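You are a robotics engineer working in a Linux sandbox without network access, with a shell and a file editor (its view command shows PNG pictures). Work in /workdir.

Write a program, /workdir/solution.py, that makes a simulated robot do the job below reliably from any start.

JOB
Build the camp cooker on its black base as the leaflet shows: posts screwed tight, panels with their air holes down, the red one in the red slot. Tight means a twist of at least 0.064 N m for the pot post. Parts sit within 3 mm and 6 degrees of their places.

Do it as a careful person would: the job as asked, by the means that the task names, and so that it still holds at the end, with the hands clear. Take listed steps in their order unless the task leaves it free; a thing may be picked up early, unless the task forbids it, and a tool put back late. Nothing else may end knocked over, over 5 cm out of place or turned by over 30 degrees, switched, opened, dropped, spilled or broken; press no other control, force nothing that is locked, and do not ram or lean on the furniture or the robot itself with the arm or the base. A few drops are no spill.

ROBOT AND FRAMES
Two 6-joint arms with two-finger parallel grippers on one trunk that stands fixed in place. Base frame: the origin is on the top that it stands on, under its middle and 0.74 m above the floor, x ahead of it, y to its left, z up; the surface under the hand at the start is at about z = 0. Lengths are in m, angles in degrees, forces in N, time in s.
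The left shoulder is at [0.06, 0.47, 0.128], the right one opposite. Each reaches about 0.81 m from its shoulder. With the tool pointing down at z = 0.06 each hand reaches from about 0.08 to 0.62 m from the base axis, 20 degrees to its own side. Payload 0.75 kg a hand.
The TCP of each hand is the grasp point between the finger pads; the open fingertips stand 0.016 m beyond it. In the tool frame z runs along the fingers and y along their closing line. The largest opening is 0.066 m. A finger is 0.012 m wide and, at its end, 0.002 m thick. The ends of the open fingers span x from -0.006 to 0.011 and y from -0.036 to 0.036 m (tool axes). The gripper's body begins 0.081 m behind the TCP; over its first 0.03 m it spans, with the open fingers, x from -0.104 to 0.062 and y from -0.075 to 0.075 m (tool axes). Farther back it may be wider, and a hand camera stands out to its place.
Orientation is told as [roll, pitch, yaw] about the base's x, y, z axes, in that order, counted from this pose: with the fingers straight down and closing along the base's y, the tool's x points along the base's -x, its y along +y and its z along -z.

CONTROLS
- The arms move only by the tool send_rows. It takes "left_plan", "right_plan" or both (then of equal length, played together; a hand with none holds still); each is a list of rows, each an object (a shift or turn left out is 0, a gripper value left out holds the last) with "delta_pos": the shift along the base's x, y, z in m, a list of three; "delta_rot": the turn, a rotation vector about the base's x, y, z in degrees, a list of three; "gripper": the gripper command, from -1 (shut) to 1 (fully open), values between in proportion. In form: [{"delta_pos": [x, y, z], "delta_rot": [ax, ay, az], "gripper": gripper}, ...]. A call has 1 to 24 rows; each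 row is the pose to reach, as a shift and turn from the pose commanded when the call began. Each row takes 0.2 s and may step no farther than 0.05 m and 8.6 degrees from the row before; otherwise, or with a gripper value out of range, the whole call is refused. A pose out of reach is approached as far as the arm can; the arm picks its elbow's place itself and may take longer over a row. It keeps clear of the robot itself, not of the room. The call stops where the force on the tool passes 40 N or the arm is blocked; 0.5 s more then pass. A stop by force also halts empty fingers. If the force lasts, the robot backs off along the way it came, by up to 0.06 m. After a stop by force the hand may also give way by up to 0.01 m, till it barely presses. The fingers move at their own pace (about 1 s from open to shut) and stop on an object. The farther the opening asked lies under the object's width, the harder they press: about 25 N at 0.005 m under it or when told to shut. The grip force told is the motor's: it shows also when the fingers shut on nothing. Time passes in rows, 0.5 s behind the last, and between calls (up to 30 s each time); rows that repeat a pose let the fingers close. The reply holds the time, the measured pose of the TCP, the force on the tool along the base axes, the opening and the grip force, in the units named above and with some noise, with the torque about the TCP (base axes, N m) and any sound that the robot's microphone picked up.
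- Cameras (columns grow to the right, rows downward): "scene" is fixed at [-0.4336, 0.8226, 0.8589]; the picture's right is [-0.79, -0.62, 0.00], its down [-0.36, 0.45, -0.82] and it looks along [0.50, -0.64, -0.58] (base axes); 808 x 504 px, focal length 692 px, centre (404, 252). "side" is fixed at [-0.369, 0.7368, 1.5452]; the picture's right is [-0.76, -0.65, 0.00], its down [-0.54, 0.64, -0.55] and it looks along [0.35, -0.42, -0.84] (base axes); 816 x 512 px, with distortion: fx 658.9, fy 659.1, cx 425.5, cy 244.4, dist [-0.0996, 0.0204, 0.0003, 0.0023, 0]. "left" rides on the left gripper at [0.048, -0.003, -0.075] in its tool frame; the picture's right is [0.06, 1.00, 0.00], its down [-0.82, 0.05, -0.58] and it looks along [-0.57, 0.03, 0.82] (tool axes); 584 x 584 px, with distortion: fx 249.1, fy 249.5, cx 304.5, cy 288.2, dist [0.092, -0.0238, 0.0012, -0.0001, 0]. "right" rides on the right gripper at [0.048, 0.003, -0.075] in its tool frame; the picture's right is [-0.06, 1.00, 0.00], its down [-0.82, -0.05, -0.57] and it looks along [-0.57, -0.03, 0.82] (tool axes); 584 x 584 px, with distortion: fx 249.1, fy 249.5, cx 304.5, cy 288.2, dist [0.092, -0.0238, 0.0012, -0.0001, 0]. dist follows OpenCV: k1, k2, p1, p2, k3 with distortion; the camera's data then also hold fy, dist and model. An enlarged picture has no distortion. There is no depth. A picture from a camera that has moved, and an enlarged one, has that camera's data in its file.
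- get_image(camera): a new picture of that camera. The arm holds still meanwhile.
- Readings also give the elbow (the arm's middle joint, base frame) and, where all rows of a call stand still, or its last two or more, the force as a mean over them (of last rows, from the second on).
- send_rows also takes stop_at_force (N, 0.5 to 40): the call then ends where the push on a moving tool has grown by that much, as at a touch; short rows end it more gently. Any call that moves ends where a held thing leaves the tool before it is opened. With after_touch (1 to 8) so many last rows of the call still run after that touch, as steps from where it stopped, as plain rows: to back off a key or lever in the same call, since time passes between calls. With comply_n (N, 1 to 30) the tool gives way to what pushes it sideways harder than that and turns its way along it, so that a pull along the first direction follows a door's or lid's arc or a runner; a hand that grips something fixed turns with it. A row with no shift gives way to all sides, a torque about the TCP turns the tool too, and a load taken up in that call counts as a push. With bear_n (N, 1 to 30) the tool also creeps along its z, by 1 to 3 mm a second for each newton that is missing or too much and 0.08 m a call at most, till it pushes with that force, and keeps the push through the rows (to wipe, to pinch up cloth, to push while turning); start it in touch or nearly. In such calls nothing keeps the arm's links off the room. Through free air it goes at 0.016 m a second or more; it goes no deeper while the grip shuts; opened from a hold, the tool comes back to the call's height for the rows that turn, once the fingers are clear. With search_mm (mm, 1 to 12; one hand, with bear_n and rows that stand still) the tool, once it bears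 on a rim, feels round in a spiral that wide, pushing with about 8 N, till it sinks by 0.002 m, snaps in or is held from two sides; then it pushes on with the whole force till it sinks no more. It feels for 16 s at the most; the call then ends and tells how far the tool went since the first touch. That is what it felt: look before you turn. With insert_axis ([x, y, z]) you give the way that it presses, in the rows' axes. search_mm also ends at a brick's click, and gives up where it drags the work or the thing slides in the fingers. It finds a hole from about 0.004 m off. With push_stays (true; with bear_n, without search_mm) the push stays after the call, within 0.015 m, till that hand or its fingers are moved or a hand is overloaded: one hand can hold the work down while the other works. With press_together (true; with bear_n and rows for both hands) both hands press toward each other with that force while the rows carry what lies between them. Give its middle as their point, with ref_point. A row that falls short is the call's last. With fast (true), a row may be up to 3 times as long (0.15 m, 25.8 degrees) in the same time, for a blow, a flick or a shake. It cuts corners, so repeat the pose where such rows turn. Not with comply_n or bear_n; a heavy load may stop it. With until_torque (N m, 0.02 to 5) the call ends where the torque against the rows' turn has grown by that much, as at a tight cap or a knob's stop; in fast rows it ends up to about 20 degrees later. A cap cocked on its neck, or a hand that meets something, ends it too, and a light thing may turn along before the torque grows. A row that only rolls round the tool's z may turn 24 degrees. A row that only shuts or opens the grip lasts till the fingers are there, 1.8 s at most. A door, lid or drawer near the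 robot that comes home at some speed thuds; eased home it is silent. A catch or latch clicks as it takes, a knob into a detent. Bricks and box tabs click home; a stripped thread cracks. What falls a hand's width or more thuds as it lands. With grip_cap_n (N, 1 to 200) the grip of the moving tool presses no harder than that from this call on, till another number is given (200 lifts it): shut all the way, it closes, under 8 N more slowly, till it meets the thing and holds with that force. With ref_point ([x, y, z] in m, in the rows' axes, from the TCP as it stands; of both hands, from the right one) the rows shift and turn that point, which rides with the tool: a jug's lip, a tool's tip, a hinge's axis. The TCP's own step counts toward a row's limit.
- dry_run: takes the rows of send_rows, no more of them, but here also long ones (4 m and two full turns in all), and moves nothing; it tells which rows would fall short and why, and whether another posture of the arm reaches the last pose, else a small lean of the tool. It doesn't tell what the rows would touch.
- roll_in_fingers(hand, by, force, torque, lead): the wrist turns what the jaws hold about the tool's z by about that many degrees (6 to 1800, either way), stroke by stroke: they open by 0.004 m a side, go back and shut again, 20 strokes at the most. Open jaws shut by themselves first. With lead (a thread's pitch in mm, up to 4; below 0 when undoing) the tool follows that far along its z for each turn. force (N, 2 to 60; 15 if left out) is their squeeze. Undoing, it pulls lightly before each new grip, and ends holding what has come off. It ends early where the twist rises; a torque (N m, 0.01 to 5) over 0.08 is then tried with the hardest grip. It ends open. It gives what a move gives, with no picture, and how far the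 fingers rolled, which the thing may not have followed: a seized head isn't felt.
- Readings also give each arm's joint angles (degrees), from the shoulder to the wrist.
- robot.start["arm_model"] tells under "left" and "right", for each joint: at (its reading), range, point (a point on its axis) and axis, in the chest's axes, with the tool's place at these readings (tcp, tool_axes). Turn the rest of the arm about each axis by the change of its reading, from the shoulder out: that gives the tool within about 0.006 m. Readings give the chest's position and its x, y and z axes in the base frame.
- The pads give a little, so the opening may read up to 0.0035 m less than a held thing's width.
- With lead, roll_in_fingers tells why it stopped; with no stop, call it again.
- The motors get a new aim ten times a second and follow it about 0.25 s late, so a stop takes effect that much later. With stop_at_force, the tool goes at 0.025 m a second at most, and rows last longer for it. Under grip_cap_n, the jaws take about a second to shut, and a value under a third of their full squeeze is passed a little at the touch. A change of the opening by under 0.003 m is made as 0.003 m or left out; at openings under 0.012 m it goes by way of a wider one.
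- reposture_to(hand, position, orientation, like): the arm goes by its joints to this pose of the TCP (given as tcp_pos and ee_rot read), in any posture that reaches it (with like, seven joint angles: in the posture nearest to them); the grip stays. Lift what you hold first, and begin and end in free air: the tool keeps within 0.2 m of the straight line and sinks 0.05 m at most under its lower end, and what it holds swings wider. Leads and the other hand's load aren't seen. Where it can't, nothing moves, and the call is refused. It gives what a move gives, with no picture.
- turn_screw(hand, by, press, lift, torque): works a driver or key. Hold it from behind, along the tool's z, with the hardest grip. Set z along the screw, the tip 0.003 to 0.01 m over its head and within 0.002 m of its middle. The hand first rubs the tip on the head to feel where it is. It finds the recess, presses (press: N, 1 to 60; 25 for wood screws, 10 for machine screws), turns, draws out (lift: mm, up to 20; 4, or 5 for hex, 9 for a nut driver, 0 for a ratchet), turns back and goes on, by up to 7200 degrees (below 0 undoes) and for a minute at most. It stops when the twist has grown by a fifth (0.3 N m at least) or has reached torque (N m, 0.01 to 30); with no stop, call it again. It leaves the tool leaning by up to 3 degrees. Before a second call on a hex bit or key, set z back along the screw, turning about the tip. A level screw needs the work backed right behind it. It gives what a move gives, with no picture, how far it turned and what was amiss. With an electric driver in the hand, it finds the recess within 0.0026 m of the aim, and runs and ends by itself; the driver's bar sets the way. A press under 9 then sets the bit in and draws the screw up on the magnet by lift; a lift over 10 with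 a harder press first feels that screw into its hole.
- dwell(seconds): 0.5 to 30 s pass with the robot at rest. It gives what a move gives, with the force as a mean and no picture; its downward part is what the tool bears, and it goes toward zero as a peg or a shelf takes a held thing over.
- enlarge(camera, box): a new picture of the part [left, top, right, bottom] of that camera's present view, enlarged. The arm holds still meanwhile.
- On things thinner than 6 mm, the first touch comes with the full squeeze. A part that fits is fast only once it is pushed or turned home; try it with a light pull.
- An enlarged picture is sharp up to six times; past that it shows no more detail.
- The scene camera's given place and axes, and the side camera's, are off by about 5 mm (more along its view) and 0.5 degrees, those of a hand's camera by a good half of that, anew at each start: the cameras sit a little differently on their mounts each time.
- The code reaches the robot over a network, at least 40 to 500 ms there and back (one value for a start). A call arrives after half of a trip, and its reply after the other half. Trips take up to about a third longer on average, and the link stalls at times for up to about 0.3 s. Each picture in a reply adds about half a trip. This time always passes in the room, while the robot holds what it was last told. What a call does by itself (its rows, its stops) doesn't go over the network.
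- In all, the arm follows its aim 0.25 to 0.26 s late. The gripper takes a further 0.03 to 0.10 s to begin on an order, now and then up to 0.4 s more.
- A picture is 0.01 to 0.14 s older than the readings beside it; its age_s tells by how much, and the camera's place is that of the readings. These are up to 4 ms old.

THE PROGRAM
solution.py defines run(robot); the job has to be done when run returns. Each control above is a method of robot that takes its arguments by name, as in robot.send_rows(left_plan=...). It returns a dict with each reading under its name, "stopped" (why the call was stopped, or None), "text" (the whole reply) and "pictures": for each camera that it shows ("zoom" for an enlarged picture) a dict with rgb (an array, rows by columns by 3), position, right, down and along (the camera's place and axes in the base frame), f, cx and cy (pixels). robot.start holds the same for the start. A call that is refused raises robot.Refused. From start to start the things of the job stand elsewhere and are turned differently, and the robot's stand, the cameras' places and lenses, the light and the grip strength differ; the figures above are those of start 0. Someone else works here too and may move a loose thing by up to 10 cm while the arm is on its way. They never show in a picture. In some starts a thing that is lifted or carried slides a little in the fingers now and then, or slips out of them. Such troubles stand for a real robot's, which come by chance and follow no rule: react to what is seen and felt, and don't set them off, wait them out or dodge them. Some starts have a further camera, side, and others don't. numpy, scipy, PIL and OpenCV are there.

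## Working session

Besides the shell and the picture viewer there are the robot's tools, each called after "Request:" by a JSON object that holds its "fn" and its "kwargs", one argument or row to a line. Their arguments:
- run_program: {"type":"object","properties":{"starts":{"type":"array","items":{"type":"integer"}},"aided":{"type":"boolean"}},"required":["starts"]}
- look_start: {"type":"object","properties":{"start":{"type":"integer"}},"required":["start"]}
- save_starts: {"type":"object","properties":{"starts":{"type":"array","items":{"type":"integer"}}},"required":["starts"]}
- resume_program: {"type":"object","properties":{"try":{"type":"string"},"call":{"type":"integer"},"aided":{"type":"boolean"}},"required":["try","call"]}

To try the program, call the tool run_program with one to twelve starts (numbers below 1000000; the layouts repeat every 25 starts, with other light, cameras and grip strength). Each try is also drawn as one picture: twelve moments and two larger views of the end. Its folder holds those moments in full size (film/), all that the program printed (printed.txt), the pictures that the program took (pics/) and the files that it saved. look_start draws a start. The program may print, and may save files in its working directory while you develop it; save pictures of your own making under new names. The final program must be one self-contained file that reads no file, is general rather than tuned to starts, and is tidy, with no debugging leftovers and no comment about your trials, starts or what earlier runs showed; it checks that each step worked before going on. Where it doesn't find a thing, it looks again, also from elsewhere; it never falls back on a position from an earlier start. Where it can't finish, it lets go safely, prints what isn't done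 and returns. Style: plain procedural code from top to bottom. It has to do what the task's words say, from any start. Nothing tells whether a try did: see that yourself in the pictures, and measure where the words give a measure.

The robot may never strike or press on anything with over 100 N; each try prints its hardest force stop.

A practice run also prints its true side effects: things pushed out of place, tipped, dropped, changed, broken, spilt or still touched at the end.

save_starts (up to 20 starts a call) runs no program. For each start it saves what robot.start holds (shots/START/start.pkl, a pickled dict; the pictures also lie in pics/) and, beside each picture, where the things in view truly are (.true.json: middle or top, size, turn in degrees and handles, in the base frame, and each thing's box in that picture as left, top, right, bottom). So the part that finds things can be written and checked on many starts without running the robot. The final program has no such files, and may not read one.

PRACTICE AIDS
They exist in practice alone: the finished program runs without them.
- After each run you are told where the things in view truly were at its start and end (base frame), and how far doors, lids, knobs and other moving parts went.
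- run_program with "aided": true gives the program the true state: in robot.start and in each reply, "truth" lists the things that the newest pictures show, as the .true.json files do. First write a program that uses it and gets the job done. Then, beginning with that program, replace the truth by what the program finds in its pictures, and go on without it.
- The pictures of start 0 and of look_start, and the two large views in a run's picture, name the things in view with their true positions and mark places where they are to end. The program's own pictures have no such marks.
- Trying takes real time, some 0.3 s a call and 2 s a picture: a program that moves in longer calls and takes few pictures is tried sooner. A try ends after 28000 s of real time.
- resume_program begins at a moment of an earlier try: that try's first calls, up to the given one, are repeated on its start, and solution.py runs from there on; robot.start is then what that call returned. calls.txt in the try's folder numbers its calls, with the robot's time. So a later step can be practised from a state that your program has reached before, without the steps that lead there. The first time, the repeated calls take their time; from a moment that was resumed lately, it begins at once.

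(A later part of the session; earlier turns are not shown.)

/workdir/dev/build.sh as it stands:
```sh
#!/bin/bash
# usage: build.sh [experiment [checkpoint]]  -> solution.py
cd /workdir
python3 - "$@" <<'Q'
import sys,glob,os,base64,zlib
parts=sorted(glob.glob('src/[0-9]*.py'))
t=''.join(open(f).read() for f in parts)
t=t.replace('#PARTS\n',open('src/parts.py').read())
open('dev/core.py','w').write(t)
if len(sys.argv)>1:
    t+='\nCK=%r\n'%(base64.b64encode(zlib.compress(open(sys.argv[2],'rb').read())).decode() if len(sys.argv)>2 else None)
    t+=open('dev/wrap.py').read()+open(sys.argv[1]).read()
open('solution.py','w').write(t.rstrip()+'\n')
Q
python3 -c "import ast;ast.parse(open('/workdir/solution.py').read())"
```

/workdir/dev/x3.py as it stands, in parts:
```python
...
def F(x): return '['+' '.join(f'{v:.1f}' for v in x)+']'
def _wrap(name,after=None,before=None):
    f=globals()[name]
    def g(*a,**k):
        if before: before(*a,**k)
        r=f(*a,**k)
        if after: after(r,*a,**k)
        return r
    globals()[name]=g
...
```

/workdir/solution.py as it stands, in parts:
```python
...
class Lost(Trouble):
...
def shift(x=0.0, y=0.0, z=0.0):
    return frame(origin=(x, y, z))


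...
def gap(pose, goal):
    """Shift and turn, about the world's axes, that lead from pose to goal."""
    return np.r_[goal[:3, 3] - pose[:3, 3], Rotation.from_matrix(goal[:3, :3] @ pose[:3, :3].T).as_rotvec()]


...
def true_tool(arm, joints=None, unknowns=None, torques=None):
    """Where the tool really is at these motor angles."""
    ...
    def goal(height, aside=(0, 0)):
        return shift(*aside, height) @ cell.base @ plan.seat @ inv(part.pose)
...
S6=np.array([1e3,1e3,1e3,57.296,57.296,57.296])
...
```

```bash
cd /workdir && python3 - <<'Q'
t=open('dev/x3.py').read()
t=t.replace("def _wrap(","def err(arm,goal,p): return (gap(true_tool(arm)@shift(*p),goal@shift(*p))*S6)\ndef _wrap(",1)
open('dev/x3.py','w').write(t)
Q
dev/build.sh dev/x3.py && python3 -m pyflakes solution.py 2>&1 | head; cat runs/026_start105/trace.txt | cut -c1-200 | tail -120
```

```text
python3.13: No module named pyflakes
   examine ring 0.17 [234.6 383.8 16.3]
      fit24 c67 v[30, 29, 13] ring share 0.25 n 127 at [258.8  369.23  11.58] tilt 4.0 d [ 0.24 -0.29  2.39 -0.89  2.47 -0.88]
   examine ring 0.13 [258.8 369.2 11.6]
      fit25 c67 v[30, 29, 13] ring share 0.30 n 150 at [260.95 394.75   5.8 ] tilt 13.0 d [ 0.37  1.77  0.14  1.24 -0.3   0.48]
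   examine ring 0.14 [261.0 394.7 5.8]
      fit26 c67 v[14, 13, 16] ring share 0.14 n 80 at [ 285.34 -135.64   14.86] tilt 3.7 d [ 0.61 -0.92  1.14  1.92  1.06  0.87]
   examine ring 0.10 [285.3 -135.6 14.9]
      fit27 c67 v[15, 14, 16] pot share 0.79 n 385 at [ 414.57 -288.31   10.2 ] tilt 1.1 d [-0.11  0.33  1.04 -0.21 -0.19 -0.65]
   examine pot 0.59 [414.6 -288.3 10.2]
      fit28 c67 v[30, 29, 13] pot share 0.26 n 145 at [244.92 287.17   9.06] tilt 1.7 d [-0.59 -0.11 -0.41 -0.03  0.39  0.08]
   examine pot 0.18 [244.9 287.2 9.1]
      fit29 c67 v[16, 27, 30] pot share 0.37 n 108 at [ 153.55 -247.92    9.06] tilt 1.6 d [ 2.37 -2.04 -0.45 -0.84 -1.35  1.57]
   examine pot 0.19 [153.5 -247.9 9.1]
      fit30 c67 v[16, 27, 28] pot share 0.31 n 103 at [ 181.4  -228.53    1.99] tilt 5.4 d [-0.89  5.02  0.88  2.39  0.27  0.59]
   examine pot 0.22 [181.4 -228.5 2.0]
      fit31 c67 v[30, 29, 13] pot share 0.29 n 113 at [249.21 378.99   6.33] tilt 8.3 d [-0.46  0.3   1.09  0.38  0.05 -0.75]
   examine pot 0.20 [249.2 379.0 6.3]
      fit32 c67 v[27, 28, 30] pot share 0.33 n 103 at [225.09 178.08   9.99] tilt 1.9 d [ 1.17  1.3   0.46  0.48 -1.31 -1.2 ]
   examine pot 0.16 [225.1 178.1 10.0]
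      fit33 c67 v[30, 29, 13] lid share 0.89 n 187 at [249.8  380.68   7.21] tilt 0.7 d [-0.08  0.09  0.44  1.59  0.36  0.02]
   examine lid 0.57 [249.8 380.7 7.2]
      fit34 c67 v[14, 15, 13] lid share 0.46 n 87 at [ 436.33 -149.19   23.26] tilt 21.9 d [ 0.24  0.75  1.02  2.47 -2.15 -0.92]
   examine lid 0.18 [436.3 -149.2 23.3]
      fit35 c67 v[15, 14, 16] lid share 0.30 n 42 at [ 457.01 -374.12    7.38] tilt 28.2 d [ 0.88  0.27  0.34 -0.52  2.92 -0.2 ]
   examine lid 0.12 [457.0 -374.1 7.4]
      fit36 c67 v[16, 27, 28] lid share 0.47 n 83 at [ 182.71 -240.58    8.2 ] tilt 20.9 d [-0.79  0.3  -0.4   2.27 -0.03  0.11]
   examine lid 0.19 [182.7 -240.6 8.2]
      fit37 c67 v[16, 27, 28] lid share 0.39 n 56 at [ 167.46 -254.23    5.77] tilt 18.2 d [-0.82 -1.28 -1.74  1.19  0.26  0.34]
   examine lid 0.17 [167.5 -254.2 5.8]
      fit38 c67 v[28, 27, 13] lid share 0.14 n 40 at [290.18 128.7   11.45] tilt 21.3 d [ 0.18  0.22 -0.24  1.61 -2.15 -0.03]
   examine lid 0.08 [290.2 128.7 11.5]
      fit39 c67 v[14, 15, 13] stove share 0.79 n 183 at [ 437.26 -164.73   11.63] tilt 7.2 d [ 1.55  0.12 -1.78  0.81 -1.27  0.15]
   examine stove 0.48 [437.3 -164.7 11.6]
      fit40 c67 v[13, 27, 14] stove share 0.38 n 104 at [176.44 -89.26   1.67] tilt 0.4 d [ 0.32  0.83 -0.6   0.59 -0.99 -0.01]
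   examine stove 0.32 [176.4 -89.3 1.7]
      fit41 c67 v[16, 27, 28] stove share 0.43 n 81 at [ 160.96 -239.73   -1.61] tilt 12.8 d [-2.21 -3.65 -0.39 -1.58  2.94  0.7 ]
   examine stove 0.27 [161.0 -239.7 -1.6]
      fit42 c67 v[16, 27, 28] stove share 0.39 n 52 at [ 166.08 -190.74   14.15] tilt 0.4 d [-2.93  0.05 -0.9   2.32  2.39 -0.01]
   examine stove 0.20 [166.1 -190.7 14.2]
      fit43 c67 v[14, 13, 28] stove share 0.28 n 81 at [438.02 -72.96   7.15] tilt 6.6 d [ 0.11  1.07  0.34 -1.55  0.97  0.18]
   examine stove 0.09 [438.0 -73.0 7.1]
      fit44 c67 v[28, 29, 27] stove share 0.30 n 94 at [388.   138.35   4.88] tilt 11.4 d [-0.57 -1.53 -0.18 -1.16  0.07 -0.19]
   examine stove 0.12 [388.0 138.4 4.9]
      fit45 c67 v[13, 27, 14] pan share 0.91 n 280 at [177.08 -92.01   6.43] tilt 12.2 d [ 0.25 -0.72 -0.51 -1.59 -1.19 -0.35]
   examine pan 0.60 [177.1 -92.0 6.4]
      fit46 c67 v[28, 29, 27] pan share 0.38 n 142 at [391.68 192.85  -3.82] tilt 7.5 d [ 1.18 -0.41 -2.35 -0.81  0.93  0.14]
   examine pan 0.16 [391.7 192.8 -3.8]
      fit47 c67 v[14, 13, 28] pan share 0.32 n 110 at [439.28 -81.7   16.39] tilt 4.7 d [ 0.31  1.76  0.44 -1.59 -1.43  0.18]
   examine pan 0.14 [439.3 -81.7 16.4]
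      fit48 c67 v[16, 27, 28] pan share 0.38 n 75 at [ 170.27 -195.57   23.38] tilt 21.6 d [-0.34  1.45 -0.65  2.37  1.41 -1.07]
   examine pan 0.17 [170.3 -195.6 23.4]
      fit49 c67 v[16, 27, 28] pan share 0.45 n 100 at [ 161.74 -228.23   -1.4 ] tilt 13.6 d [-2.45  2.51  0.84  3.03  3.42  1.1 ]
   examine pan 0.30 [161.7 -228.2 -1.4]
      fit50 c67 v[15, 16, 27] pan share 0.24 n 101 at [ 308.56 -386.74    6.16] tilt 3.4 d [ 0.33 -0.89 -1.66  0.03 -0.7   0.04]
   examine pan 0.12 [308.6 -386.7 6.2]
      fit51 c67 v[14, 13, 15] cover share 0.96 n 178 at [ 363.48 -140.73    9.59] tilt 1.9 d [-0.04 -0.11  0.67  2.77  1.9  -0.03]
   examine cover 0.48 [363.5 -140.7 9.6]
      fit52 c67 v[28, 27, 30] cover share 0.35 n 67 at [266.19 149.84   4.16] tilt 5.0 d [ 0.18 -0.49  0.23  2.57  0.33  0.18]
   examine cover 0.19 [266.2 149.8 4.2]
      fit53 c67 v[14, 15, 13] cover share 0.25 n 24 at [ 472.53 -145.43    4.49] tilt 27.0 d [ 0.29 -0.14  0.47  0.11 -1.18  0.24]
   examine cover 0.08 [472.5 -145.4 4.5]
      fit54 c67 v[16, 27, 28] cover share 0.28 n 30 at [ 161.7  -227.88    6.02] tilt 6.7 d [-1.36 -0.29 -2.24 -1.22 -0.14 -0.07]
   examine cover 0.17 [161.7 -227.9 6.0]
      fit55 c67 v[28, 30, 27] cover share 0.35 n 58 at [264.52 203.88   5.26] tilt 4.3 d [-0.37 -1.35  0.17  2.93  1.14  0.08]
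   examine cover 0.16 [264.5 203.9 5.3]
      fit56 c67 v[30, 29, 13] cover share 0.38 n 72 at [270.02 267.57  -1.62] tilt 6.9 d [ 1.14  0.   -0.34 -2.36 -0.92  0.06]
   examine cover 0.15 [270.0 267.6 -1.6]
      fit57 c67 v[28, 27, 30] post share 0.95 n 264 at [265.25 149.8    9.53] tilt 0.2 d [-0.13 -0.13  0.22 -0.13  0.37 -0.  ]
   examine post 0.53 [265.2 149.8 9.5]
      fit58 c67 v[28, 30, 27] post share 0.89 n 127 at [264.11 205.34  11.22] tilt 1.0 d [-0.33  0.43  2.04 -0.86  0.58  0.01]
   examine post 0.46 [264.1 205.3 11.2]
      fit59 c67 v[30, 29, 13] post share 0.90 n 252 at [265.2  260.04   8.92] tilt 0.7 d [ 1.93  0.43 -1.32  0.38 -1.74 -0.01]
   examine post 0.44 [265.2 260.0 8.9]
      fit60 c67 v[14, 28, 13] post share 0.58 n 107 at [488.62 -56.73   5.41] tilt 14.7 d [-0.33 -3.2   3.3  -3.25  0.55 -0.79]
   examine post 0.17 [488.6 -56.7 5.4]
      fit61 c67 v[28, 14, 13] post share 0.56 n 103 at [497.67  30.43   9.83] tilt 10.5 d [-0.95 -0.64  0.19  0.6   0.08  0.11]
   examine post 0.08 [497.7 30.4 9.8]
      fit62 c67 v[30, 13] post share 0.00 n 0 at [ 74.56 178.02  11.12] tilt 11.2 d [-0. -0.  0.  0.  0.  0.]
   examine post 0.04 [74.6 178.0 11.1]
      fit63 c67 v[28, 27, 30] post share 0.84 n 233 at [264.85 149.74   7.69] tilt 0.9 d [ 2.7   2.79 -0.86  2.74 -3.16  0.03]
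   examine post 0.46 [264.8 149.7 7.7]
      fit64 c67 v[13, 27, 14] post share 0.40 n 91 at [179.93 -30.82  19.17] tilt 7.8 d [ 0.12 -1.08 -0.36 -0.72 -0.65 -0.04]
   examine post 0.10 [179.9 -30.8 19.2]
      fit65 c67 v[29, 28, 30] tall panel share 0.89 n 235 at [399.85 247.37   9.6 ] tilt 2.3 d [-2.47  0.04 -0.41 -0.05  2.03 -0.02]
   examine tall panel 0.42 [399.9 247.4 9.6]
      fit66 c67 v[28, 29, 30] tall panel share 0.95 n 210 at [398.86 202.11   9.14] tilt 2.7 d [-1.18 -2.89 -0.06 -1.93  0.75  0.12]
   examine tall panel 0.40 [398.9 202.1 9.1]
      fit67 c67 v[16, 27, 30] tall panel share 0.00 n 0 at [  74.51 -173.65   13.55] tilt 10.6 d [ 0.  0. -0.  0.  0.  0.]
   examine tall panel 0.00 [74.5 -173.7 13.5]
      fit68 c67 v[28, 14, 29] tall panel share 0.50 n 90 at [484.48 105.89   8.6 ] tilt 9.7 d [-2.86  4.16 -1.54  2.4   2.43 -0.22]
   examine tall panel 0.08 [484.5 105.9 8.6]
      fit69 c67 v[27, 13, 28] tall panel share 0.12 n 33 at [190.25  54.78  10.16] tilt 3.5 d [ 3.22 -0.51 -0.23 -0.15 -4.44 -0.45]
   examine tall panel 0.01 [190.3 54.8 10.2]
      fit70 c67 v[29, 28, 30] tall panel share 0.62 n 57 at [431.88 345.92   8.52] tilt 3.5 d [-0.4   0.51  1.17  0.17  0.59  0.08]
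   examine tall panel 0.28 [431.9 345.9 8.5]
      fit71 c67 v[27, 30, 13] tall panel share 0.00 n 0 at [ 73.93 159.05   6.25] tilt 5.5 d [ 0.  0. -0.  0.  0.  0.]
   examine tall panel 0.03 [73.9 159.1 6.2]
      fit72 c67 v[29, 30, 13] tall panel share 0.79 n 155 at [398.5  382.31   9.26] tilt 2.6 d [-2.22 -2.06  1.06 -1.19  1.66 -0.03]
   examine tall panel 0.33 [398.5 382.3 9.3]
      fit73 c67 v[28, 29, 27] tall panel share 0.23 n 33 at [419.61 121.49   8.48] tilt 10.0 d [ 1.56 -0.36 -0.26 -1.43 -0.91  0.05]
   examine tall panel 0.04 [419.6 121.5 8.5]
      fit74 c67 v[28, 29, 27] red panel share 0.76 n 172 at [399.2  158.49   9.  ] tilt 3.3 d [-1.93 -0.66  1.07 -0.27  1.39  0.54]
   examine red panel 0.35 [399.2 158.5 9.0]
      fit75 c67 v[28, 14, 13] red panel share 0.58 n 105 at [531.85  18.33   9.81] tilt 0.9 d [ 2.36  0.19 -1.61  1.15  1.61  0.57]
   examine red panel 0.00 [531.9 18.3 9.8]
      fit76 c67 v[29, 28, 30] red panel share 0.31 n 26 at [502.8  372.08   9.14] tilt 13.7 d [ 0.19  0.13 -0.01 -0.43 -0.99 -0.23]
   examine red panel 0.00 [502.8 372.1 9.1]
      fit77 c67 v[14, 28, 13] red panel share 0.58 n 126 at [474.16 -49.31  12.21] tilt 14.1 d [ 2.93  3.04 -0.24  0.74 -1.59 -0.22]
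   examine red panel 0.00 [474.2 -49.3 12.2]
      fit78 c67 v[15, 14, 16] red panel share 0.15 n 24 at [ 366.67 -300.48    6.22] tilt 4.7 d [-0.66 -1.81 -1.88 -0.99 -0.42 -1.82]
   examine red panel 0.00 [366.7 -300.5 6.2]
      fit79 c67 v[29, 28, 30] red panel share 0.19 n 35 at [347.74 287.36   9.15] tilt 2.1 d [-0.99  1.58  0.74  0.89  0.01  0.77]
   examine red panel 0.00 [347.7 287.4 9.1]
missing ['ring', 'tall panel', 'tall panel']
## checkpoint 00 at call 67 clock 127.0
== post at -120 degrees c67 t127
 take post c67 t127 left cost 0.8 at [265.2 149.8 9.5] grip [0.0 0.0 56.0] lean 10
   grip   c68 t159 36 -> 36.0 0.0N
      fit80 c70 v[31] post share 0.86 n 79 at [265.03 150.62  11.  ] tilt 0.3 d [-0.78  1.04  4.63 -1.   -0.54 -0.  ]
real 227 cpu 45
```

Request:
{"fn": "run_program", "kwargs": {
  "starts": [101,102,104,105],
  "aided": true
}}

```text
start 101: the program ran to its end; ended at 464 s after 205 calls; force stops 0; side effects: none; picture: runs/027_start101/film.png
truly, at the start (base frame, m): priming pan middle [0.143, -0.043, 0.008], turned 12.0 degrees; red can stove middle [0.443, -0.225, 0.032], turned -54.0 degrees; copper filler cover middle [0.34, -0.22, 0.018], turned -90.0 degrees; pot ring middle [0.217, -0.352, 0.02], turned -160.0 degrees; blue brew pot middle [0.41, -0.36, 0.044], turned -90.0 degrees; blue brew lid middle [0.254, 0.338, 0.024], turned -74.0 degrees; low windscreen panel middle [0.4, 0.1, 0.032], turned 0.0 degrees; tall windscreen panel middle [0.4, 0.147, 0.052], turned 0.0 degrees; tall windscreen panel middle [0.4, 0.192, 0.052], turned 0.0 degrees; tall windscreen panel middle [0.4, 0.237, 0.052], turned 0.0 degrees; tall windscreen panel middle [0.4, 0.282, 0.052], turned 0.0 degrees; tall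 windscreen panel middle [0.4, 0.327, 0.052], turned 0.0 degrees; pot post middle [0.265, 0.095, 0.051], turned -90.0 degrees; pot post middle [0.265, 0.15, 0.051], turned -90.0 degrees; pot post middle [0.265, 0.205, 0.051], turned -90.0 degrees; cooker base middle [0.335, -0.055, 0.02], turned -90.0 degrees
truly, at the end (base frame, m): priming pan middle [0.143, -0.043, 0.008], turned 12.0 degrees; red can stove middle [0.443, -0.225, 0.032], turned -54.0 degrees; copper filler cover middle [0.34, -0.22, 0.018], turned -90.0 degrees; pot ring middle [0.217, -0.352, 0.02], turned -160.0 degrees; blue brew pot middle [0.41, -0.359, 0.044], turned -90.0 degrees; blue brew lid middle [0.254, 0.338, 0.024], turned -74.0 degrees; low windscreen panel middle [0.4, 0.1, 0.032], turned 0.0 degrees; tall windscreen panel middle [0.4, 0.149, 0.051], turned 0.0 degrees; tall windscreen panel middle [0.4, 0.194, 0.051], turned 0.0 degrees; tall windscreen panel middle [0.4, 0.239, 0.051], turned 0.0 degrees; tall windscreen panel middle [0.4, 0.284, 0.051], turned 0.0 degrees; tall windscreen panel middle [0.4, 0.329, 0.051], turned 0.0 degrees; pot post middle [0.312, -0.096, 0.061], turned -124.0 degrees; pot post middle [0.382, -0.054, 0.065], turned -59.0 degrees; pot post middle [0.311, -0.014, 0.065], turned -104.0 degrees; cooker base middle [0.335, -0.055, 0.02], turned -89.0 degrees
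missing ['tall panel', 'tall panel']
STOPPED at 4 tightening the post at 0 degrees c205 t463 Trouble('the post does not stand on its stud')

start 102: the program ran to its end; ended at 458 s after 254 calls; force stops 0; side effects: none; picture: runs/027_start102/film.png
truly, at the start (base frame, m): priming pan middle [0.164, -0.205, 0.013], turned 167.0 degrees; red can stove middle [0.416, -0.244, 0.032], turned -176.0 degrees; copper filler cover middle [0.346, -0.207, 0.018], turned -73.0 degrees; pot ring middle [0.241, -0.333, 0.02], turned -178.0 degrees; blue brew pot middle [0.41, -0.359, 0.044], turned -90.0 degrees; blue brew lid middle [0.175, 0.337, 0.022], turned 166.0 degrees; low windscreen panel middle [0.4, 0.1, 0.032], turned 0.0 degrees; tall windscreen panel middle [0.4, 0.148, 0.052], turned 0.0 degrees; tall windscreen panel middle [0.4, 0.193, 0.052], turned 0.0 degrees; tall windscreen panel middle [0.4, 0.238, 0.052], turned 0.0 degrees; tall windscreen panel middle [0.4, 0.283, 0.052], turned 0.0 degrees; tall windscreen panel middle [0.4, 0.328, 0.052], turned 0.0 degrees; pot post middle [0.265, 0.095, 0.051], turned -90.0 degrees; pot post middle [0.265, 0.15, 0.051], turned -90.0 degrees; pot post middle [0.265, 0.205, 0.051], turned -90.0 degrees; cooker base middle [0.335, -0.055, 0.02], turned -90.0 degrees
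truly, at the end (base frame, m): priming pan middle [0.164, -0.205, 0.013], turned 167.0 degrees; red can stove middle [0.416, -0.244, 0.032], turned -176.0 degrees; copper filler cover middle [0.346, -0.207, 0.018], turned -73.0 degrees; pot ring middle [0.241, -0.333, 0.02], turned -178.0 degrees; blue brew pot middle [0.41, -0.359, 0.044], turned -90.0 degrees; blue brew lid middle [0.175, 0.337, 0.022], turned 167.0 degrees; low windscreen panel middle [0.4, 0.1, 0.032], turned 0.0 degrees; tall windscreen panel middle [0.4, 0.149, 0.051], turned 0.0 degrees; tall windscreen panel middle [0.4, 0.194, 0.051], turned 0.0 degrees; tall windscreen panel middle [0.4, 0.239, 0.051], turned 0.0 degrees; tall windscreen panel middle [0.4, 0.284, 0.051], turned 0.0 degrees; tall windscreen panel middle [0.4, 0.329, 0.051], turned 0.0 degrees; pot post middle [0.312, -0.095, 0.061], turned -120.0 degrees; pot post middle [0.382, -0.053, 0.065], turned -57.0 degrees; pot post middle [0.311, -0.014, 0.065], turned -107.0 degrees; cooker base middle [0.335, -0.054, 0.02], turned -89.0 degrees
missing ['tall panel', 'red panel']
STOPPED at 4 tightening the post at 0 degrees c254 t457 Trouble('the post does not stand on its stud')

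start 104: the program ran to its end; ended at 325 s after 184 calls; force stops 0; side effects: none; picture: runs/027_start104/film.png
truly, at the start (base frame, m): priming pan middle [0.192, -0.039, 0.017], turned -103.0 degrees; red can stove middle [0.43, -0.17, 0.032], turned -90.0 degrees; copper filler cover middle [0.351, -0.196, 0.018], turned 154.0 degrees; pot ring middle [0.215, -0.344, 0.02], turned 143.0 degrees; blue brew pot middle [0.41, -0.31, 0.044], turned -90.0 degrees; blue brew lid middle [0.227, 0.338, 0.024], turned -76.0 degrees; low windscreen panel middle [0.4, 0.15, 0.032], turned 0.0 degrees; tall windscreen panel middle [0.4, 0.197, 0.052], turned 0.0 degrees; tall windscreen panel middle [0.4, 0.242, 0.052], turned 0.0 degrees; tall windscreen panel middle [0.4, 0.287, 0.052], turned 0.0 degrees; tall windscreen panel middle [0.4, 0.332, 0.052], turned 0.0 degrees; tall windscreen panel middle [0.4, 0.377, 0.052], turned 0.0 degrees; pot post middle [0.265, 0.145, 0.051], turned -90.0 degrees; pot post middle [0.265, 0.2, 0.051], turned -90.0 degrees; pot post middle [0.265, 0.255, 0.051], turned -90.0 degrees; cooker base middle [0.335, -0.005, 0.02], turned -90.0 degrees
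truly, at the end (base frame, m): priming pan middle [0.192, -0.039, 0.017], turned -103.0 degrees; red can stove middle [0.43, -0.17, 0.032], turned -90.0 degrees; copper filler cover middle [0.351, -0.196, 0.018], turned 154.0 degrees; pot ring middle [0.215, -0.344, 0.02], turned 143.0 degrees; blue brew pot middle [0.41, -0.31, 0.044], turned -90.0 degrees; blue brew lid middle [0.227, 0.338, 0.024], turned -76.0 degrees; low windscreen panel middle [0.4, 0.15, 0.032], turned 0.0 degrees; tall windscreen panel middle [0.4, 0.198, 0.051], turned 0.0 degrees; tall windscreen panel middle [0.4, 0.243, 0.051], turned 0.0 degrees; tall windscreen panel middle [0.4, 0.288, 0.051], turned 0.0 degrees; tall windscreen panel middle [0.4, 0.333, 0.051], turned 0.0 degrees; tall windscreen panel middle [0.4, 0.378, 0.051], turned 0.0 degrees; pot post middle [0.305, -0.055, 0.061], turned -93.0 degrees; pot post middle [0.265, 0.2, 0.051], turned -90.0 degrees; pot post middle [0.265, 0.255, 0.051], turned -90.0 degrees; checked dish towel middle [0.636, 0.452, 0.024], its own corners [[0.645, 0.32, 0.001], [0.587, 0.419, 0.001], [0.707, 0.568, 0.001], [0.689, 0.411, 0.014]], 19% lying open
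missing ['tall panel', 'tall panel']
 look_for post c140 t246 [ 0.3  -0.04  0.02]
STOPPED at 0 post at -120 degrees c184 t325 Trouble('the post was not found')

start 105: the program ran to its end; ended at 511 s after 291 calls; force stops 0; side effects: none; picture: runs/027_start105/film.png
truly, at the start (base frame, m): priming pan middle [0.173, -0.096, 0.015], turned -22.0 degrees; red can stove middle [0.43, -0.17, 0.032], turned -90.0 degrees; copper filler cover middle [0.361, -0.147, 0.018], turned -99.0 degrees; pot ring middle [0.16, -0.241, 0.017], turned -80.0 degrees; blue brew pot middle [0.41, -0.309, 0.044], turned -90.0 degrees; blue brew lid middle [0.251, 0.375, 0.024], turned -100.0 degrees; low windscreen panel middle [0.4, 0.15, 0.032], turned 0.0 degrees; tall windscreen panel middle [0.4, 0.198, 0.052], turned 0.0 degrees; tall windscreen panel middle [0.4, 0.243, 0.052], turned 0.0 degrees; tall windscreen panel middle [0.4, 0.288, 0.052], turned 0.0 degrees; tall windscreen panel middle [0.4, 0.333, 0.052], turned 0.0 degrees; tall windscreen panel middle [0.4, 0.378, 0.052], turned 0.0 degrees; pot post middle [0.265, 0.145, 0.051], turned -90.0 degrees; pot post middle [0.265, 0.2, 0.051], turned -90.0 degrees; pot post middle [0.265, 0.255, 0.051], turned -90.0 degrees; cooker base middle [0.335, -0.005, 0.02], turned -90.0 degrees
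truly, at the end (base frame, m): priming pan middle [0.173, -0.096, 0.015], turned -22.0 degrees; red can stove middle [0.43, -0.17, 0.032], turned -90.0 degrees; copper filler cover middle [0.361, -0.147, 0.018], turned -99.0 degrees; pot ring middle [0.16, -0.241, 0.017], turned -80.0 degrees; blue brew pot middle [0.41, -0.309, 0.044], turned -90.0 degrees; blue brew lid middle [0.251, 0.375, 0.024], turned -100.0 degrees; low windscreen panel middle [0.4, 0.15, 0.032], turned 0.0 degrees; tall windscreen panel middle [0.4, 0.199, 0.051], turned 0.0 degrees; tall windscreen panel middle [0.4, 0.244, 0.051], turned 0.0 degrees; tall windscreen panel middle [0.4, 0.289, 0.051], turned 0.0 degrees; tall windscreen panel middle [0.4, 0.334, 0.051], turned 0.0 degrees; tall windscreen panel middle [0.4, 0.379, 0.051], turned 0.0 degrees; pot post middle [0.312, -0.046, 0.061], turned -108.0 degrees; pot post middle [0.382, -0.005, 0.065], turned -71.0 degrees; pot post middle [0.312, 0.035, 0.065], turned -104.0 degrees; cooker base middle [0.335, -0.005, 0.02], turned -90.0 degrees
missing ['tall panel', 'tall panel']
STOPPED at 3 tightening the post at -120 degrees c291 t510 Trouble('the post did not get tight')
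```

```bash
cd /workdir && sed -n '/checkpoint 00/,$p' runs/027_start101/trace.txt | cut -c1-190
```

```text
## checkpoint 00 at call 68 clock 150.3
== post at -120 degrees c68 t150
 take post c68 t150 right cost 1.4 at [268.0 102.8 9.2] grip [0.0 0.0 56.0] lean 22
   grip   c69 t183 36 -> 36.0 0.0N
      fit81 c71 v[32] post share 0.82 n 75 at [267.67 101.64   9.83] tilt 0.5 d [-0.13  0.16  0.11  0.25  0.03  0.  ]
   creep  c72 t194 off [-0.8 -0.3 -0.3 -0.3 -0.1 0.2] z 75.9 F [-0.5 0.6 0.1]
   settle c72 t194 off [-0.8 -0.3 -0.3 -0.3 -0.1 0.2] z 75.9 F [-0.5 0.6 0.1]
   grip   c73 t196 0 -> 14.1 25.7N
   creep  c74 t199 off [-1.9 -1.1 -9.1 -1.0 0.6 0.2] z 97.1 F [-0.4 0.2 -2.5]
      fit82 c75 v[33] post share 0.93 n 62 at [267.31 101.06  30.99] tilt 0.7 d [ 2.02  1.05 -0.04  1.19 -0.87 -0.2 ]
 put c75 t199 [-23.5 -40.7 14.0]
      fit83 c77 v[34] base share 0.95 n 286 at [340.62 -47.12   8.67] tilt 0.1 d [-0.01 -0.01  0.11 -0.02 -0.05  0.03]
      fit84 c78 v[35] post share 0.84 n 56 at [319.37 -88.5   47.46] tilt 0.8 d [-0.25 -0.04 -0.19  0.04  0.08  0.04]
   creep  c79 t208 off [-1.6 1.1 -1.3 -0.1 0.3 0.3] z 97.9 F [0.0 0.4 0.9]
   settle c80 t210 off [-0.2 -0.5 -1.6 -0.4 0.0 -0.1] z 97.6 F [0.0 2.4 -1.7]
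   creep  c81 t212 off [3.4 2.3 8.7 0.9 -0.5 -0.1] z 94.4 F [-0.2 -1.5 7.1]
      fit85 c82 v[36] post share 0.91 n 61 at [320.27 -88.4   27.5 ] tilt 2.4 d [-1.47 -3.36 -0.93 -2.49  2.24  0.08]
   off_seat beside 4.9 above 4.8 tilt 2.4
   creep  c83 t215 off [3.5 -0.8 0.4 0.3 -0.1 -0.2] z 102.6 F [1.7 2.9 -1.3]
      fit86 c84 v[37] base share 0.93 n 269 at [340.58 -47.23   8.49] tilt 0.0 d [-0.09 -0.01  0.01 -0.02 -0.03 -0.07]
      fit87 c85 v[38] post share 0.96 n 64 at [321.56 -90.77  35.96] tilt 0.1 d [-0.41 -0.57  0.01 -0.38  0.15  0.01]
   creep  c86 t218 off [0.8 -0.8 0.1 0.2 0.0 -0.2] z 99.1 F [0.5 0.8 0.7]
   settle c86 t218 off [0.8 -0.7 0.1 0.2 0.0 -0.2] z 99.1 F [0.5 0.8 0.7]
   creep  c87 t220 off [2.9 3.1 8.5 0.9 -0.6 -0.3] z 94.0 F [-0.8 -2.3 7.9]
      fit88 c88 v[39] post share 0.93 n 62 at [319.95 -88.99  28.06] tilt 2.6 d [-1.25 -4.58 -0.02 -3.13  1.84 -0.22]
   off_seat beside 4.3 above 5.5 tilt 2.6
   creep  c89 t223 off [-1.0 1.5 0.7 0.1 -0.0 0.3] z 102.2 F [1.8 2.4 -0.3]
      fit89 c90 v[40] base share 0.93 n 280 at [340.28 -47.39   8.53] tilt 0.1 d [-0.14 -0.11  0.4  -0.06  0.   -0.06]
      fit90 c91 v[41] post share 0.94 n 63 at [316.74 -88.82  36.22] tilt 0.1 d [-0.17 -0.27 -0.03 -0.07  0.02  0.  ]
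   creep  c92 t226 off [-1.6 0.5 -0.8 -0.2 0.1 0.0] z 97.6 F [0.9 -0.9 -0.6]
   settle c94 t229 off [-0.4 -0.5 -1.0 -0.1 0.1 0.2] z 97.5 F [1.2 1.9 -1.0]
   creep  c95 t232 off [2.8 3.3 8.6 1.0 -0.7 -0.1] z 93.5 F [-0.4 -1.3 7.7]
      fit91 c96 v[42] post share 0.96 n 64 at [320.18 -88.25  27.8 ] tilt 1.2 d [-0.93 -3.33 -0.42 -2.01  1.42 -0.08]
   off_seat beside 3.8 above 5.3 tilt 1.2
   creep  c97 t234 off [1.3 1.7 3.0 0.5 -0.0 -0.3] z 104.1 F [1.7 1.6 -1.5]
      fit92 c98 v[43] base share 0.92 n 322 at [340.47 -47.33   8.25] tilt 0.1 d [ 0.16  0.   -0.36 -0.06 -0.05 -0.06]
      fit93 c99 v[44] post share 0.93 n 62 at [318.8  -89.06  38.33] tilt 0.2 d [-0.14 -0.26 -0.08 -0.23  0.09 -0.01]
   creep  c100 t238 off [0.0 -0.3 -0.6 0.0 -0.2 0.4] z 97.3 F [0.0 0.4 -0.1]
   settle c100 t238 off [0.2 -0.3 -0.6 0.0 -0.2 0.4] z 97.3 F [0.0 0.4 -0.1]
   creep  c101 t240 off [2.5 2.9 8.9 1.1 -0.8 0.0] z 93.2 F [-0.7 -1.3 8.1]
      fit94 c102 v[45] post share 0.91 n 63 at [320.63 -88.26  27.69] tilt 2.1 d [-0.88 -4.58 -0.48 -3.12  1.59 -0.31]
   off_seat beside 4.7 above 5.4 tilt 2.1
   creep  c103 t243 off [-1.1 0.1 0.6 0.1 0.1 -0.1] z 101.0 F [1.7 2.6 -1.5]
      fit95 c104 v[46] base share 0.91 n 324 at [340.54 -47.59   7.99] tilt 0.1 d [-0.09 -0.07  0.05 -0.09 -0.01  0.04]
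      fit96 c105 v[47] post share 0.94 n 65 at [317.47 -89.73  35.42] tilt 0.2 d [-0.01 -0.17 -0.02 -0.09  0.04 -0.01]
   creep  c106 t246 off [-0.8 -0.0 -0.3 -0.2 0.2 0.3] z 96.9 F [-0.7 -0.7 -0.1]
   settle c106 t246 off [-1.0 -0.2 -0.3 -0.2 0.2 0.3] z 96.9 F [-0.7 -0.7 -0.1]
   creep  c107 t248 off [0.4 1.5 4.4 0.6 -0.3 0.1] z 88.0 F [-4.4 -4.6 11.2]
      fit97 c108 v[48] post share 0.84 n 59 at [317.58 -89.2   22.56] tilt 0.1 d [ 0.39 -2.46 -0.81 -0.71  0.23 -0.3 ]
   off_seat beside 0.5 above 0.6 tilt 0.1
 release c108 t248
   creep  c109 t251 off [-0.5 1.6 -0.3 0.0 -0.0 -0.2] z 87.9 F [1.4 2.4 -5.6]
   grip   c110 t252 27 -> 26.1 0.0N
   creep  c111 t256 off [0.6 -1.2 0.2 0.3 -0.0 -0.4] z 134.1 F [-0.7 -0.6 -2.2]
      fit98 c112 v[49] base share 0.88 n 372 at [340.26 -47.84   8.3 ] tilt 0.1 d [-0.02 -0.06  0.12 -0.02 -0.05  0.07]
      fit99 c113 v[50] post share 0.93 n 86 at [317.49 -88.72  22.52] tilt 0.1 d [-0.41 -0.83  1.62  0.44 -0.38  0.  ]
   off_seat beside 0.3 above 0.2 tilt 0.1
 seated True c113 t256
   TRUTH post [-0.5 -0.3 0.5] yaw -110.0 tilt 0 base [0.335, -0.055, 0.02] -90.0 panels []
## checkpoint 01 at call 113 clock 255.6
== post at 0 degrees c113 t256
 take post c113 t256 left cost 1.8 at [266.8 157.5 9.8] grip [0.0 0.0 56.0] lean 22
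   grip   c115 t264 36 -> 36.0 0.0N
      fit100 c117 v[51] post share 0.84 n 77 at [266.89 158.28  10.77] tilt 0.6 d [-0.11  0.3   0.95 -0.46  0.08 -0.  ]
   creep  c118 t273 off [0.6 0.4 -1.0 0.0 0.1 0.1] z 76.1 F [0.9 -0.1 0.3]
   settle c118 t273 off [0.6 0.4 -1.0 0.0 0.1 0.1] z 76.1 F [0.9 -0.1 0.3]
   grip   c119 t275 0 -> 14.1 26.1N
   creep  c120 t277 off [-2.7 1.7 -1.6 -0.2 0.3 0.1] z 105.6 F [0.3 0.7 -2.5]
      fit101 c121 v[52] post share 0.91 n 61 at [264.45 158.53  39.29] tilt 1.0 d [ 0.53 -0.91 -0.91  0.16  0.46 -0.11]
 put c121 t277 [47.0 0.0 14.0]
      fit102 c123 v[53] base share 0.97 n 263 at [340.16 -46.74   8.97] tilt 0.0 d [ 0.19 -0.04  0.13 -0.02 -0.03  0.12]
      fit103 c124 v[54] post share 0.91 n 61 at [389.65 -46.05  44.04] tilt 0.2 d [-0.09 -0.23 -0.77  0.41  0.35 -0.04]
   creep  c125 t288 off [0.2 -1.5 0.6 0.0 0.1 -0.1] z 100.8 F [3.1 -4.5 -0.9]
   settle c126 t289 off [-0.2 0.0 -1.4 0.4 0.0 -0.0] z 98.9 F [1.7 -3.2 -0.8]
   creep  c127 t291 off [-0.5 -0.2 3.3 -0.0 -0.1 0.0] z 90.0 F [0.5 -0.5 6.3]
      fit104 c128 v[55] post share 0.85 n 57 at [387.26 -45.13  22.8 ] tilt 0.4 d [ 0.54  0.92 -0.49  0.3   0.39  0.2 ]
   off_seat beside 0.6 above -0.2 tilt 0.4
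 release c128 t291
   creep  c129 t293 off [-1.0 -0.6 -0.6 -0.0 0.1 -0.2] z 90.1 F [1.6 -4.8 -6.3]
   grip   c130 t295 27 -> 27.0 0.0N
   creep  c131 t298 off [-1.6 1.1 -0.1 0.4 0.1 0.1] z 136.0 F [0.0 0.6 -1.2]
      fit105 c132 v[56] base share 0.97 n 276 at [340.15 -46.38   8.85] tilt 0.0 d [-0.03 -0.18 -0.24 -0.01 -0.02 -0.21]
      fit106 c133 v[57] post share 0.80 n 74 at [387.   -45.11  22.79] tilt 0.2 d [-0.54  0.58  1.13 -0.25 -0.04  0.  ]
   off_seat beside 0.1 above -0.1 tilt 0.2
 seated True c133 t298
   TRUTH post [0.0 0.2 0.5] yaw -59.0 tilt 0 base [0.335, -0.055, 0.02] -89.0 panels []
## checkpoint 02 at call 133 clock 298.5
== post at 120 degrees c133 t298
 take post c133 t298 left cost 0.4 at [266.0 212.8 10.4] grip [0.0 0.0 56.0] lean 0
   grip   c134 t302 36 -> 36.0 0.1N
      fit107 c136 v[58] post share 0.83 n 77 at [265.28 213.26  11.38] tilt 0.3 d [-0.3   0.2   0.81 -0.03  0.02 -0.  ]
   creep  c137 t312 off [0.9 -0.9 -1.8 -0.2 -0.0 0.0] z 75.6 F [0.9 0.3 0.0]
   settle c138 t313 off [0.1 -0.1 0.4 -0.2 -0.1 0.1] z 77.8 F [0.8 -2.2 -0.6]
   grip   c139 t315 0 -> 14.1 26.2N
   creep  c140 t318 off [-0.6 1.7 -2.3 0.4 0.2 0.1] z 105.0 F [0.0 -0.1 -3.0]
      fit108 c141 v[59] post share 0.86 n 55 at [266.03 214.74  38.36] tilt 1.3 d [ 1.67 -0.69 -0.25 -0.98 -0.98 -0.01]
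 put c141 t318 [-23.5 40.7 14.0]
      fit109 c143 v[60] base share 0.98 n 243 at [339.95 -45.55   9.09] tilt 0.0 d [ 0.01  0.   -0.09  0.02 -0.02 -0.01]
      fit110 c144 v[61] post share 0.81 n 51 at [315.32  -5.94  49.46] tilt 0.6 d [-0.05  0.09  0.12 -0.05 -0.05 -0.  ]
   creep  c145 t328 off [-1.5 -0.4 -2.4 0.4 0.4 -0.1] z 97.9 F [-0.5 0.2 0.4]
   settle c147 t330 off [-0.3 0.2 0.2 -0.1 -0.0 0.2] z 100.5 F [2.3 -3.6 -1.3]
   creep  c148 t333 off [-0.9 -0.7 5.0 -0.2 -0.0 0.1] z 91.8 F [0.2 1.2 5.0]
      fit111 c149 v[62] post share 0.79 n 50 at [315.42  -5.82  24.26] tilt 0.2 d [ 0.92  0.54 -0.86  0.   -0.07 -0.01]
   off_seat beside 0.1 above 1.2 tilt 0.2
 release c149 t333
   creep  c150 t335 off [-0.8 -0.8 -1.1 0.1 -0.0 -0.0] z 91.8 F [0.5 1.4 -0.9]
   grip   c151 t337 27 -> 26.1 0.1N
   creep  c152 t340 off [-1.7 -1.0 2.9 -0.3 -0.2 -0.1] z 142.4 F [-2.8 5.8 -1.1]
      fit112 c153 v[63] base share 0.98 n 283 at [340.17 -46.15   9.04] tilt 0.0 d [-0.05 -0.07  0.11  0.02 -0.03 -0.02]
      fit113 c154 v[64] post share 0.84 n 79 at [315.44  -5.79  24.78] tilt 0.1 d [-0.18  0.33  1.69 -0.22 -0.18 -0.  ]
   off_seat beside 0.4 above 1.7 tilt 0.1
 seated True c154 t340
   TRUTH post [0.2 -0.3 0.5] yaw -104.0 tilt 0 base [0.335, -0.055, 0.02] -89.0 panels []
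## checkpoint 03 at call 154 clock 340.1
== tightening the post at -120 degrees c154 t340
   grip   c156 t348 30 -> 30.1 0.0N
      fit114 c158 v[65] base share 0.99 n 295 at [340.09 -46.81   9.21] tilt 0.0 d [ 0.03 -0.03  0.2   0.01 -0.03 -0.  ]
      fit115 c159 v[66] post share 0.81 n 76 at [317.6  -88.4   25.33] tilt 0.2 d [-0.36 -0.33  1.67  0.14 -0.1   0.  ]
   off_seat beside 0.6 above 2.1 tilt 0.2
 seated True c159 t352
   TRUTH post [-0.2 0.1 0.5] yaw -108.0 tilt 0 base [0.335, -0.055, 0.02] -89.0 panels []
   creep  c160 t359 off [0.4 -0.3 0.7 0.1 -0.0 0.0] z 87.9 F [0.6 0.2 0.7]
   grip   c161 t360 30 -> 30.1 0.1N
   roll   c162 t363 to -155 at -154 off [-0.7 1.5 -1.7 -0.2 -0.4 0.8] open 30.1 F [1.2 3.3 -0.2] Mz 0.0
      fit116 c163 v[67] base share 0.95 n 212 at [340.82 -46.39   8.6 ] tilt 0.2 d [ 0.09 -0.16  0.12 -0.18  0.11 -0.01]
   settle c163 t363 off [0.3 1.1 -1.1 -0.3 -0.3 0.1] z 85.5 F [1.2 3.3 -0.2]
   grip   c164 t366 0 -> 14.1 25.8N
   roll   c165 t372 to 155 at 154 off [-1.3 -0.2 -1.7 -0.3 0.1 0.0] open 14.1 F [1.1 2.1 0.0] Mz 0.02
   grip   c166 t374 30 -> 30.1 0.1N
   roll   c167 t378 to -155 at -154 off [0.1 0.0 0.1 -0.2 -0.2 0.4] open 30.1 F [1.3 2.2 -1.0] Mz 0.02
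      fit117 c168 v[68] base share 0.98 n 219 at [340.72 -46.42   8.5 ] tilt 0.2 d [ 0.12 -0.1   0.37 -0.18  0.12  0.22]
   settle c169 t380 off [0.0 -0.4 0.3 -0.3 -0.2 0.2] z 86.8 F [2.6 3.0 0.1]
   grip   c170 t382 0 -> 14.1 25.9N
   roll   c171 t388 to 155 at 154 off [-1.3 0.1 -0.5 0.2 0.3 -0.3] open 14.1 F [0.3 2.5 0.9] Mz 0.04
   grip   c172 t389 30 -> 30.1 0.1N
   roll   c173 t394 to -155 at -154 off [0.1 0.6 -0.7 0.1 0.1 0.1] open 30.1 F [1.0 2.8 -0.4] Mz -0.01
      fit118 c174 v[69] base share 0.98 n 220 at [340.91 -46.54   8.54] tilt 0.2 d [-0.08 -0.25  0.37 -0.18  0.07  0.03]
   settle c175 t396 off [-0.4 0.0 -0.2 0.2 0.1 0.1] z 86.4 F [2.5 2.9 0.7]
   grip   c176 t398 0 -> 14.1 26.3N
   roll   c177 t404 to 155 at 155 off [-1.4 0.5 -0.7 -0.1 0.0 0.1] open 14.1 F [1.8 2.7 -0.7] Mz 0.04
   grip   c178 t405 30 -> 30.1 0.0N
   roll   c179 t410 to -155 at -155 off [-0.6 -0.3 -1.1 -0.2 -0.0 0.3] open 30.1 F [1.2 1.6 -0.1] Mz -0.03
      fit119 c180 v[70] base share 0.97 n 216 at [340.56 -46.4    8.55] tilt 0.2 d [ 0.22  0.02  0.05 -0.17  0.12  0.05]
   settle c182 t413 off [-0.7 -0.5 -0.1 -0.1 0.0 0.1] z 86.5 F [0.4 0.1 -0.7]
   grip   c183 t415 0 -> 14.1 25.8N
   roll   c184 t421 to 155 at 154 off [-0.8 1.3 -0.4 0.0 0.3 -0.1] open 13.9 F [0.1 1.8 1.1] Mz 0.03
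   grip   c185 t423 30 -> 29.9 0.0N
   roll   c186 t427 to -155 at -155 off [1.3 1.5 1.5 0.3 0.1 0.0] open 29.9 F [0.9 3.7 -0.5] Mz -0.02
      fit120 c187 v[71] base share 0.97 n 227 at [341.06 -46.49   8.47] tilt 0.2 d [ 0.03 -0.01  0.11 -0.19  0.13  0.32]
   settle c188 t430 off [0.4 1.0 1.6 0.2 0.1 0.1] z 88.1 F [1.9 3.4 -0.5]
   grip   c189 t432 0 -> 14.1 25.7N
   [190 send_rows] stopped in row 13 (right hand): the torque grew by the amount asked; the commanded pose is now the measured one []
   roll   c190 t436 to 155 at 75 off [-2.5 0.5 0.7 0.2 -0.0 -0.2] open 14.1 F [0.1 0.3 -0.4] Mz -0.1
   grip   c191 t438 30 -> 30.1 0.0N
   roll   c192 t440 to -25 at -26 off [-3.2 -1.2 -0.6 -1.0 1.9 -0.4] open 30.1 F [-2.3 -3.1 -0.2] Mz -0.02
      fit121 c193 v[72] base share 0.97 n 249 at [340.31 -46.92   9.14] tilt 0.1 d [ 0.02 -0.31  0.18 -0.02  0.05 -0.01]
   settle c195 t444 off [-1.4 -1.1 0.7 0.0 0.7 0.4] z 87.9 F [2.4 1.2 0.0]
   grip   c196 t446 0 -> 14.1 25.5N
   roll   c197 t451 to 25 at 24 off [-0.9 0.5 0.6 0.7 -0.7 0.1] open 14.1 F [1.1 4.1 -0.1] Mz 0.19
   grip   c198 t453 30 -> 30.1 0.0N
   creep  c199 t456 off [-1.1 0.6 -0.1 0.4 -0.4 0.1] z 135.1 F [-0.6 -0.5 -1.2]
      fit122 c200 v[73] base share 0.99 n 297 at [340.16 -46.49   9.1 ] tilt 0.1 d [ 0.08 -0.12  0.2  -0.03 -0.05 -0.02]
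      fit123 c201 v[74] post share 0.87 n 81 at [317.65 -87.62  19.8 ] tilt 0.2 d [ 0.24  0.17 -1.38 -0.02  0.18  0.  ]
   off_seat beside 0.2 above 0.7 tilt 0.2
 seated True c201 t456
   TRUTH post [-0.2 0.1 0.5] yaw -124.0 tilt 0 base [0.335, -0.055, 0.02] -89.0 panels []
## checkpoint 04 at call 201 clock 455.9
== tightening the post at 0 degrees c201 t456
   grip   c202 t460 30 -> 30.1 0.1N
      fit124 c204 v[75] base share 0.99 n 320 at [340.19 -47.01   8.99] tilt 0.0 d [ 0.13  0.01  0.13  0.01 -0.03 -0.01]
      fit125 c205 v[76] post share 0.66 n 62 at [386.59 -45.63  26.12] tilt 0.3 d [-0.08 -0.08  1.31  0.2  -0.17  0.  ]
   off_seat beside 0.8 above 3.1 tilt 0.3
 seated False c205 t463
   TRUTH post [0.0 0.2 0.5] yaw -59.0 tilt 0 base [0.335, -0.055, 0.02] -89.0 panels []
STOPPED at 4 tightening the post at 0 degrees c205 t463 Trouble('the post does not stand on its stud')
Traceback (most recent call last):
  File "solution.py", line 1525, in body
    print('==',STEPS[k][0],now()); STEPS[k][1](*STEPS[k][2:]); k+=1; checkpoint('%02d'%k,k=k)
                                   ~~~~~~~~~~~^^^^^^^^^^^^^^^
  File "solution.py", line 1381, in screw_post
    screw(next(part for part in cell.parts if part.seat is not None and np.allclose(part.seat, stud(angle))))
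    ~~~~~^^^^^^^^^^^^^^^^^^^^^^^^^^^^^^^^^^^^^^^^^^^^^^^^^^^^^^^^^^^^^^^^^^^^^^^^^^^^^^^^^^^^^^^^^^^^^^^^^^^^
  File "solution.py", line 1277, in screw
    raise Trouble("the post does not stand on its stud")
<run_path>.Trouble: the post does not stand on its stud
real 743 cpu 62
```

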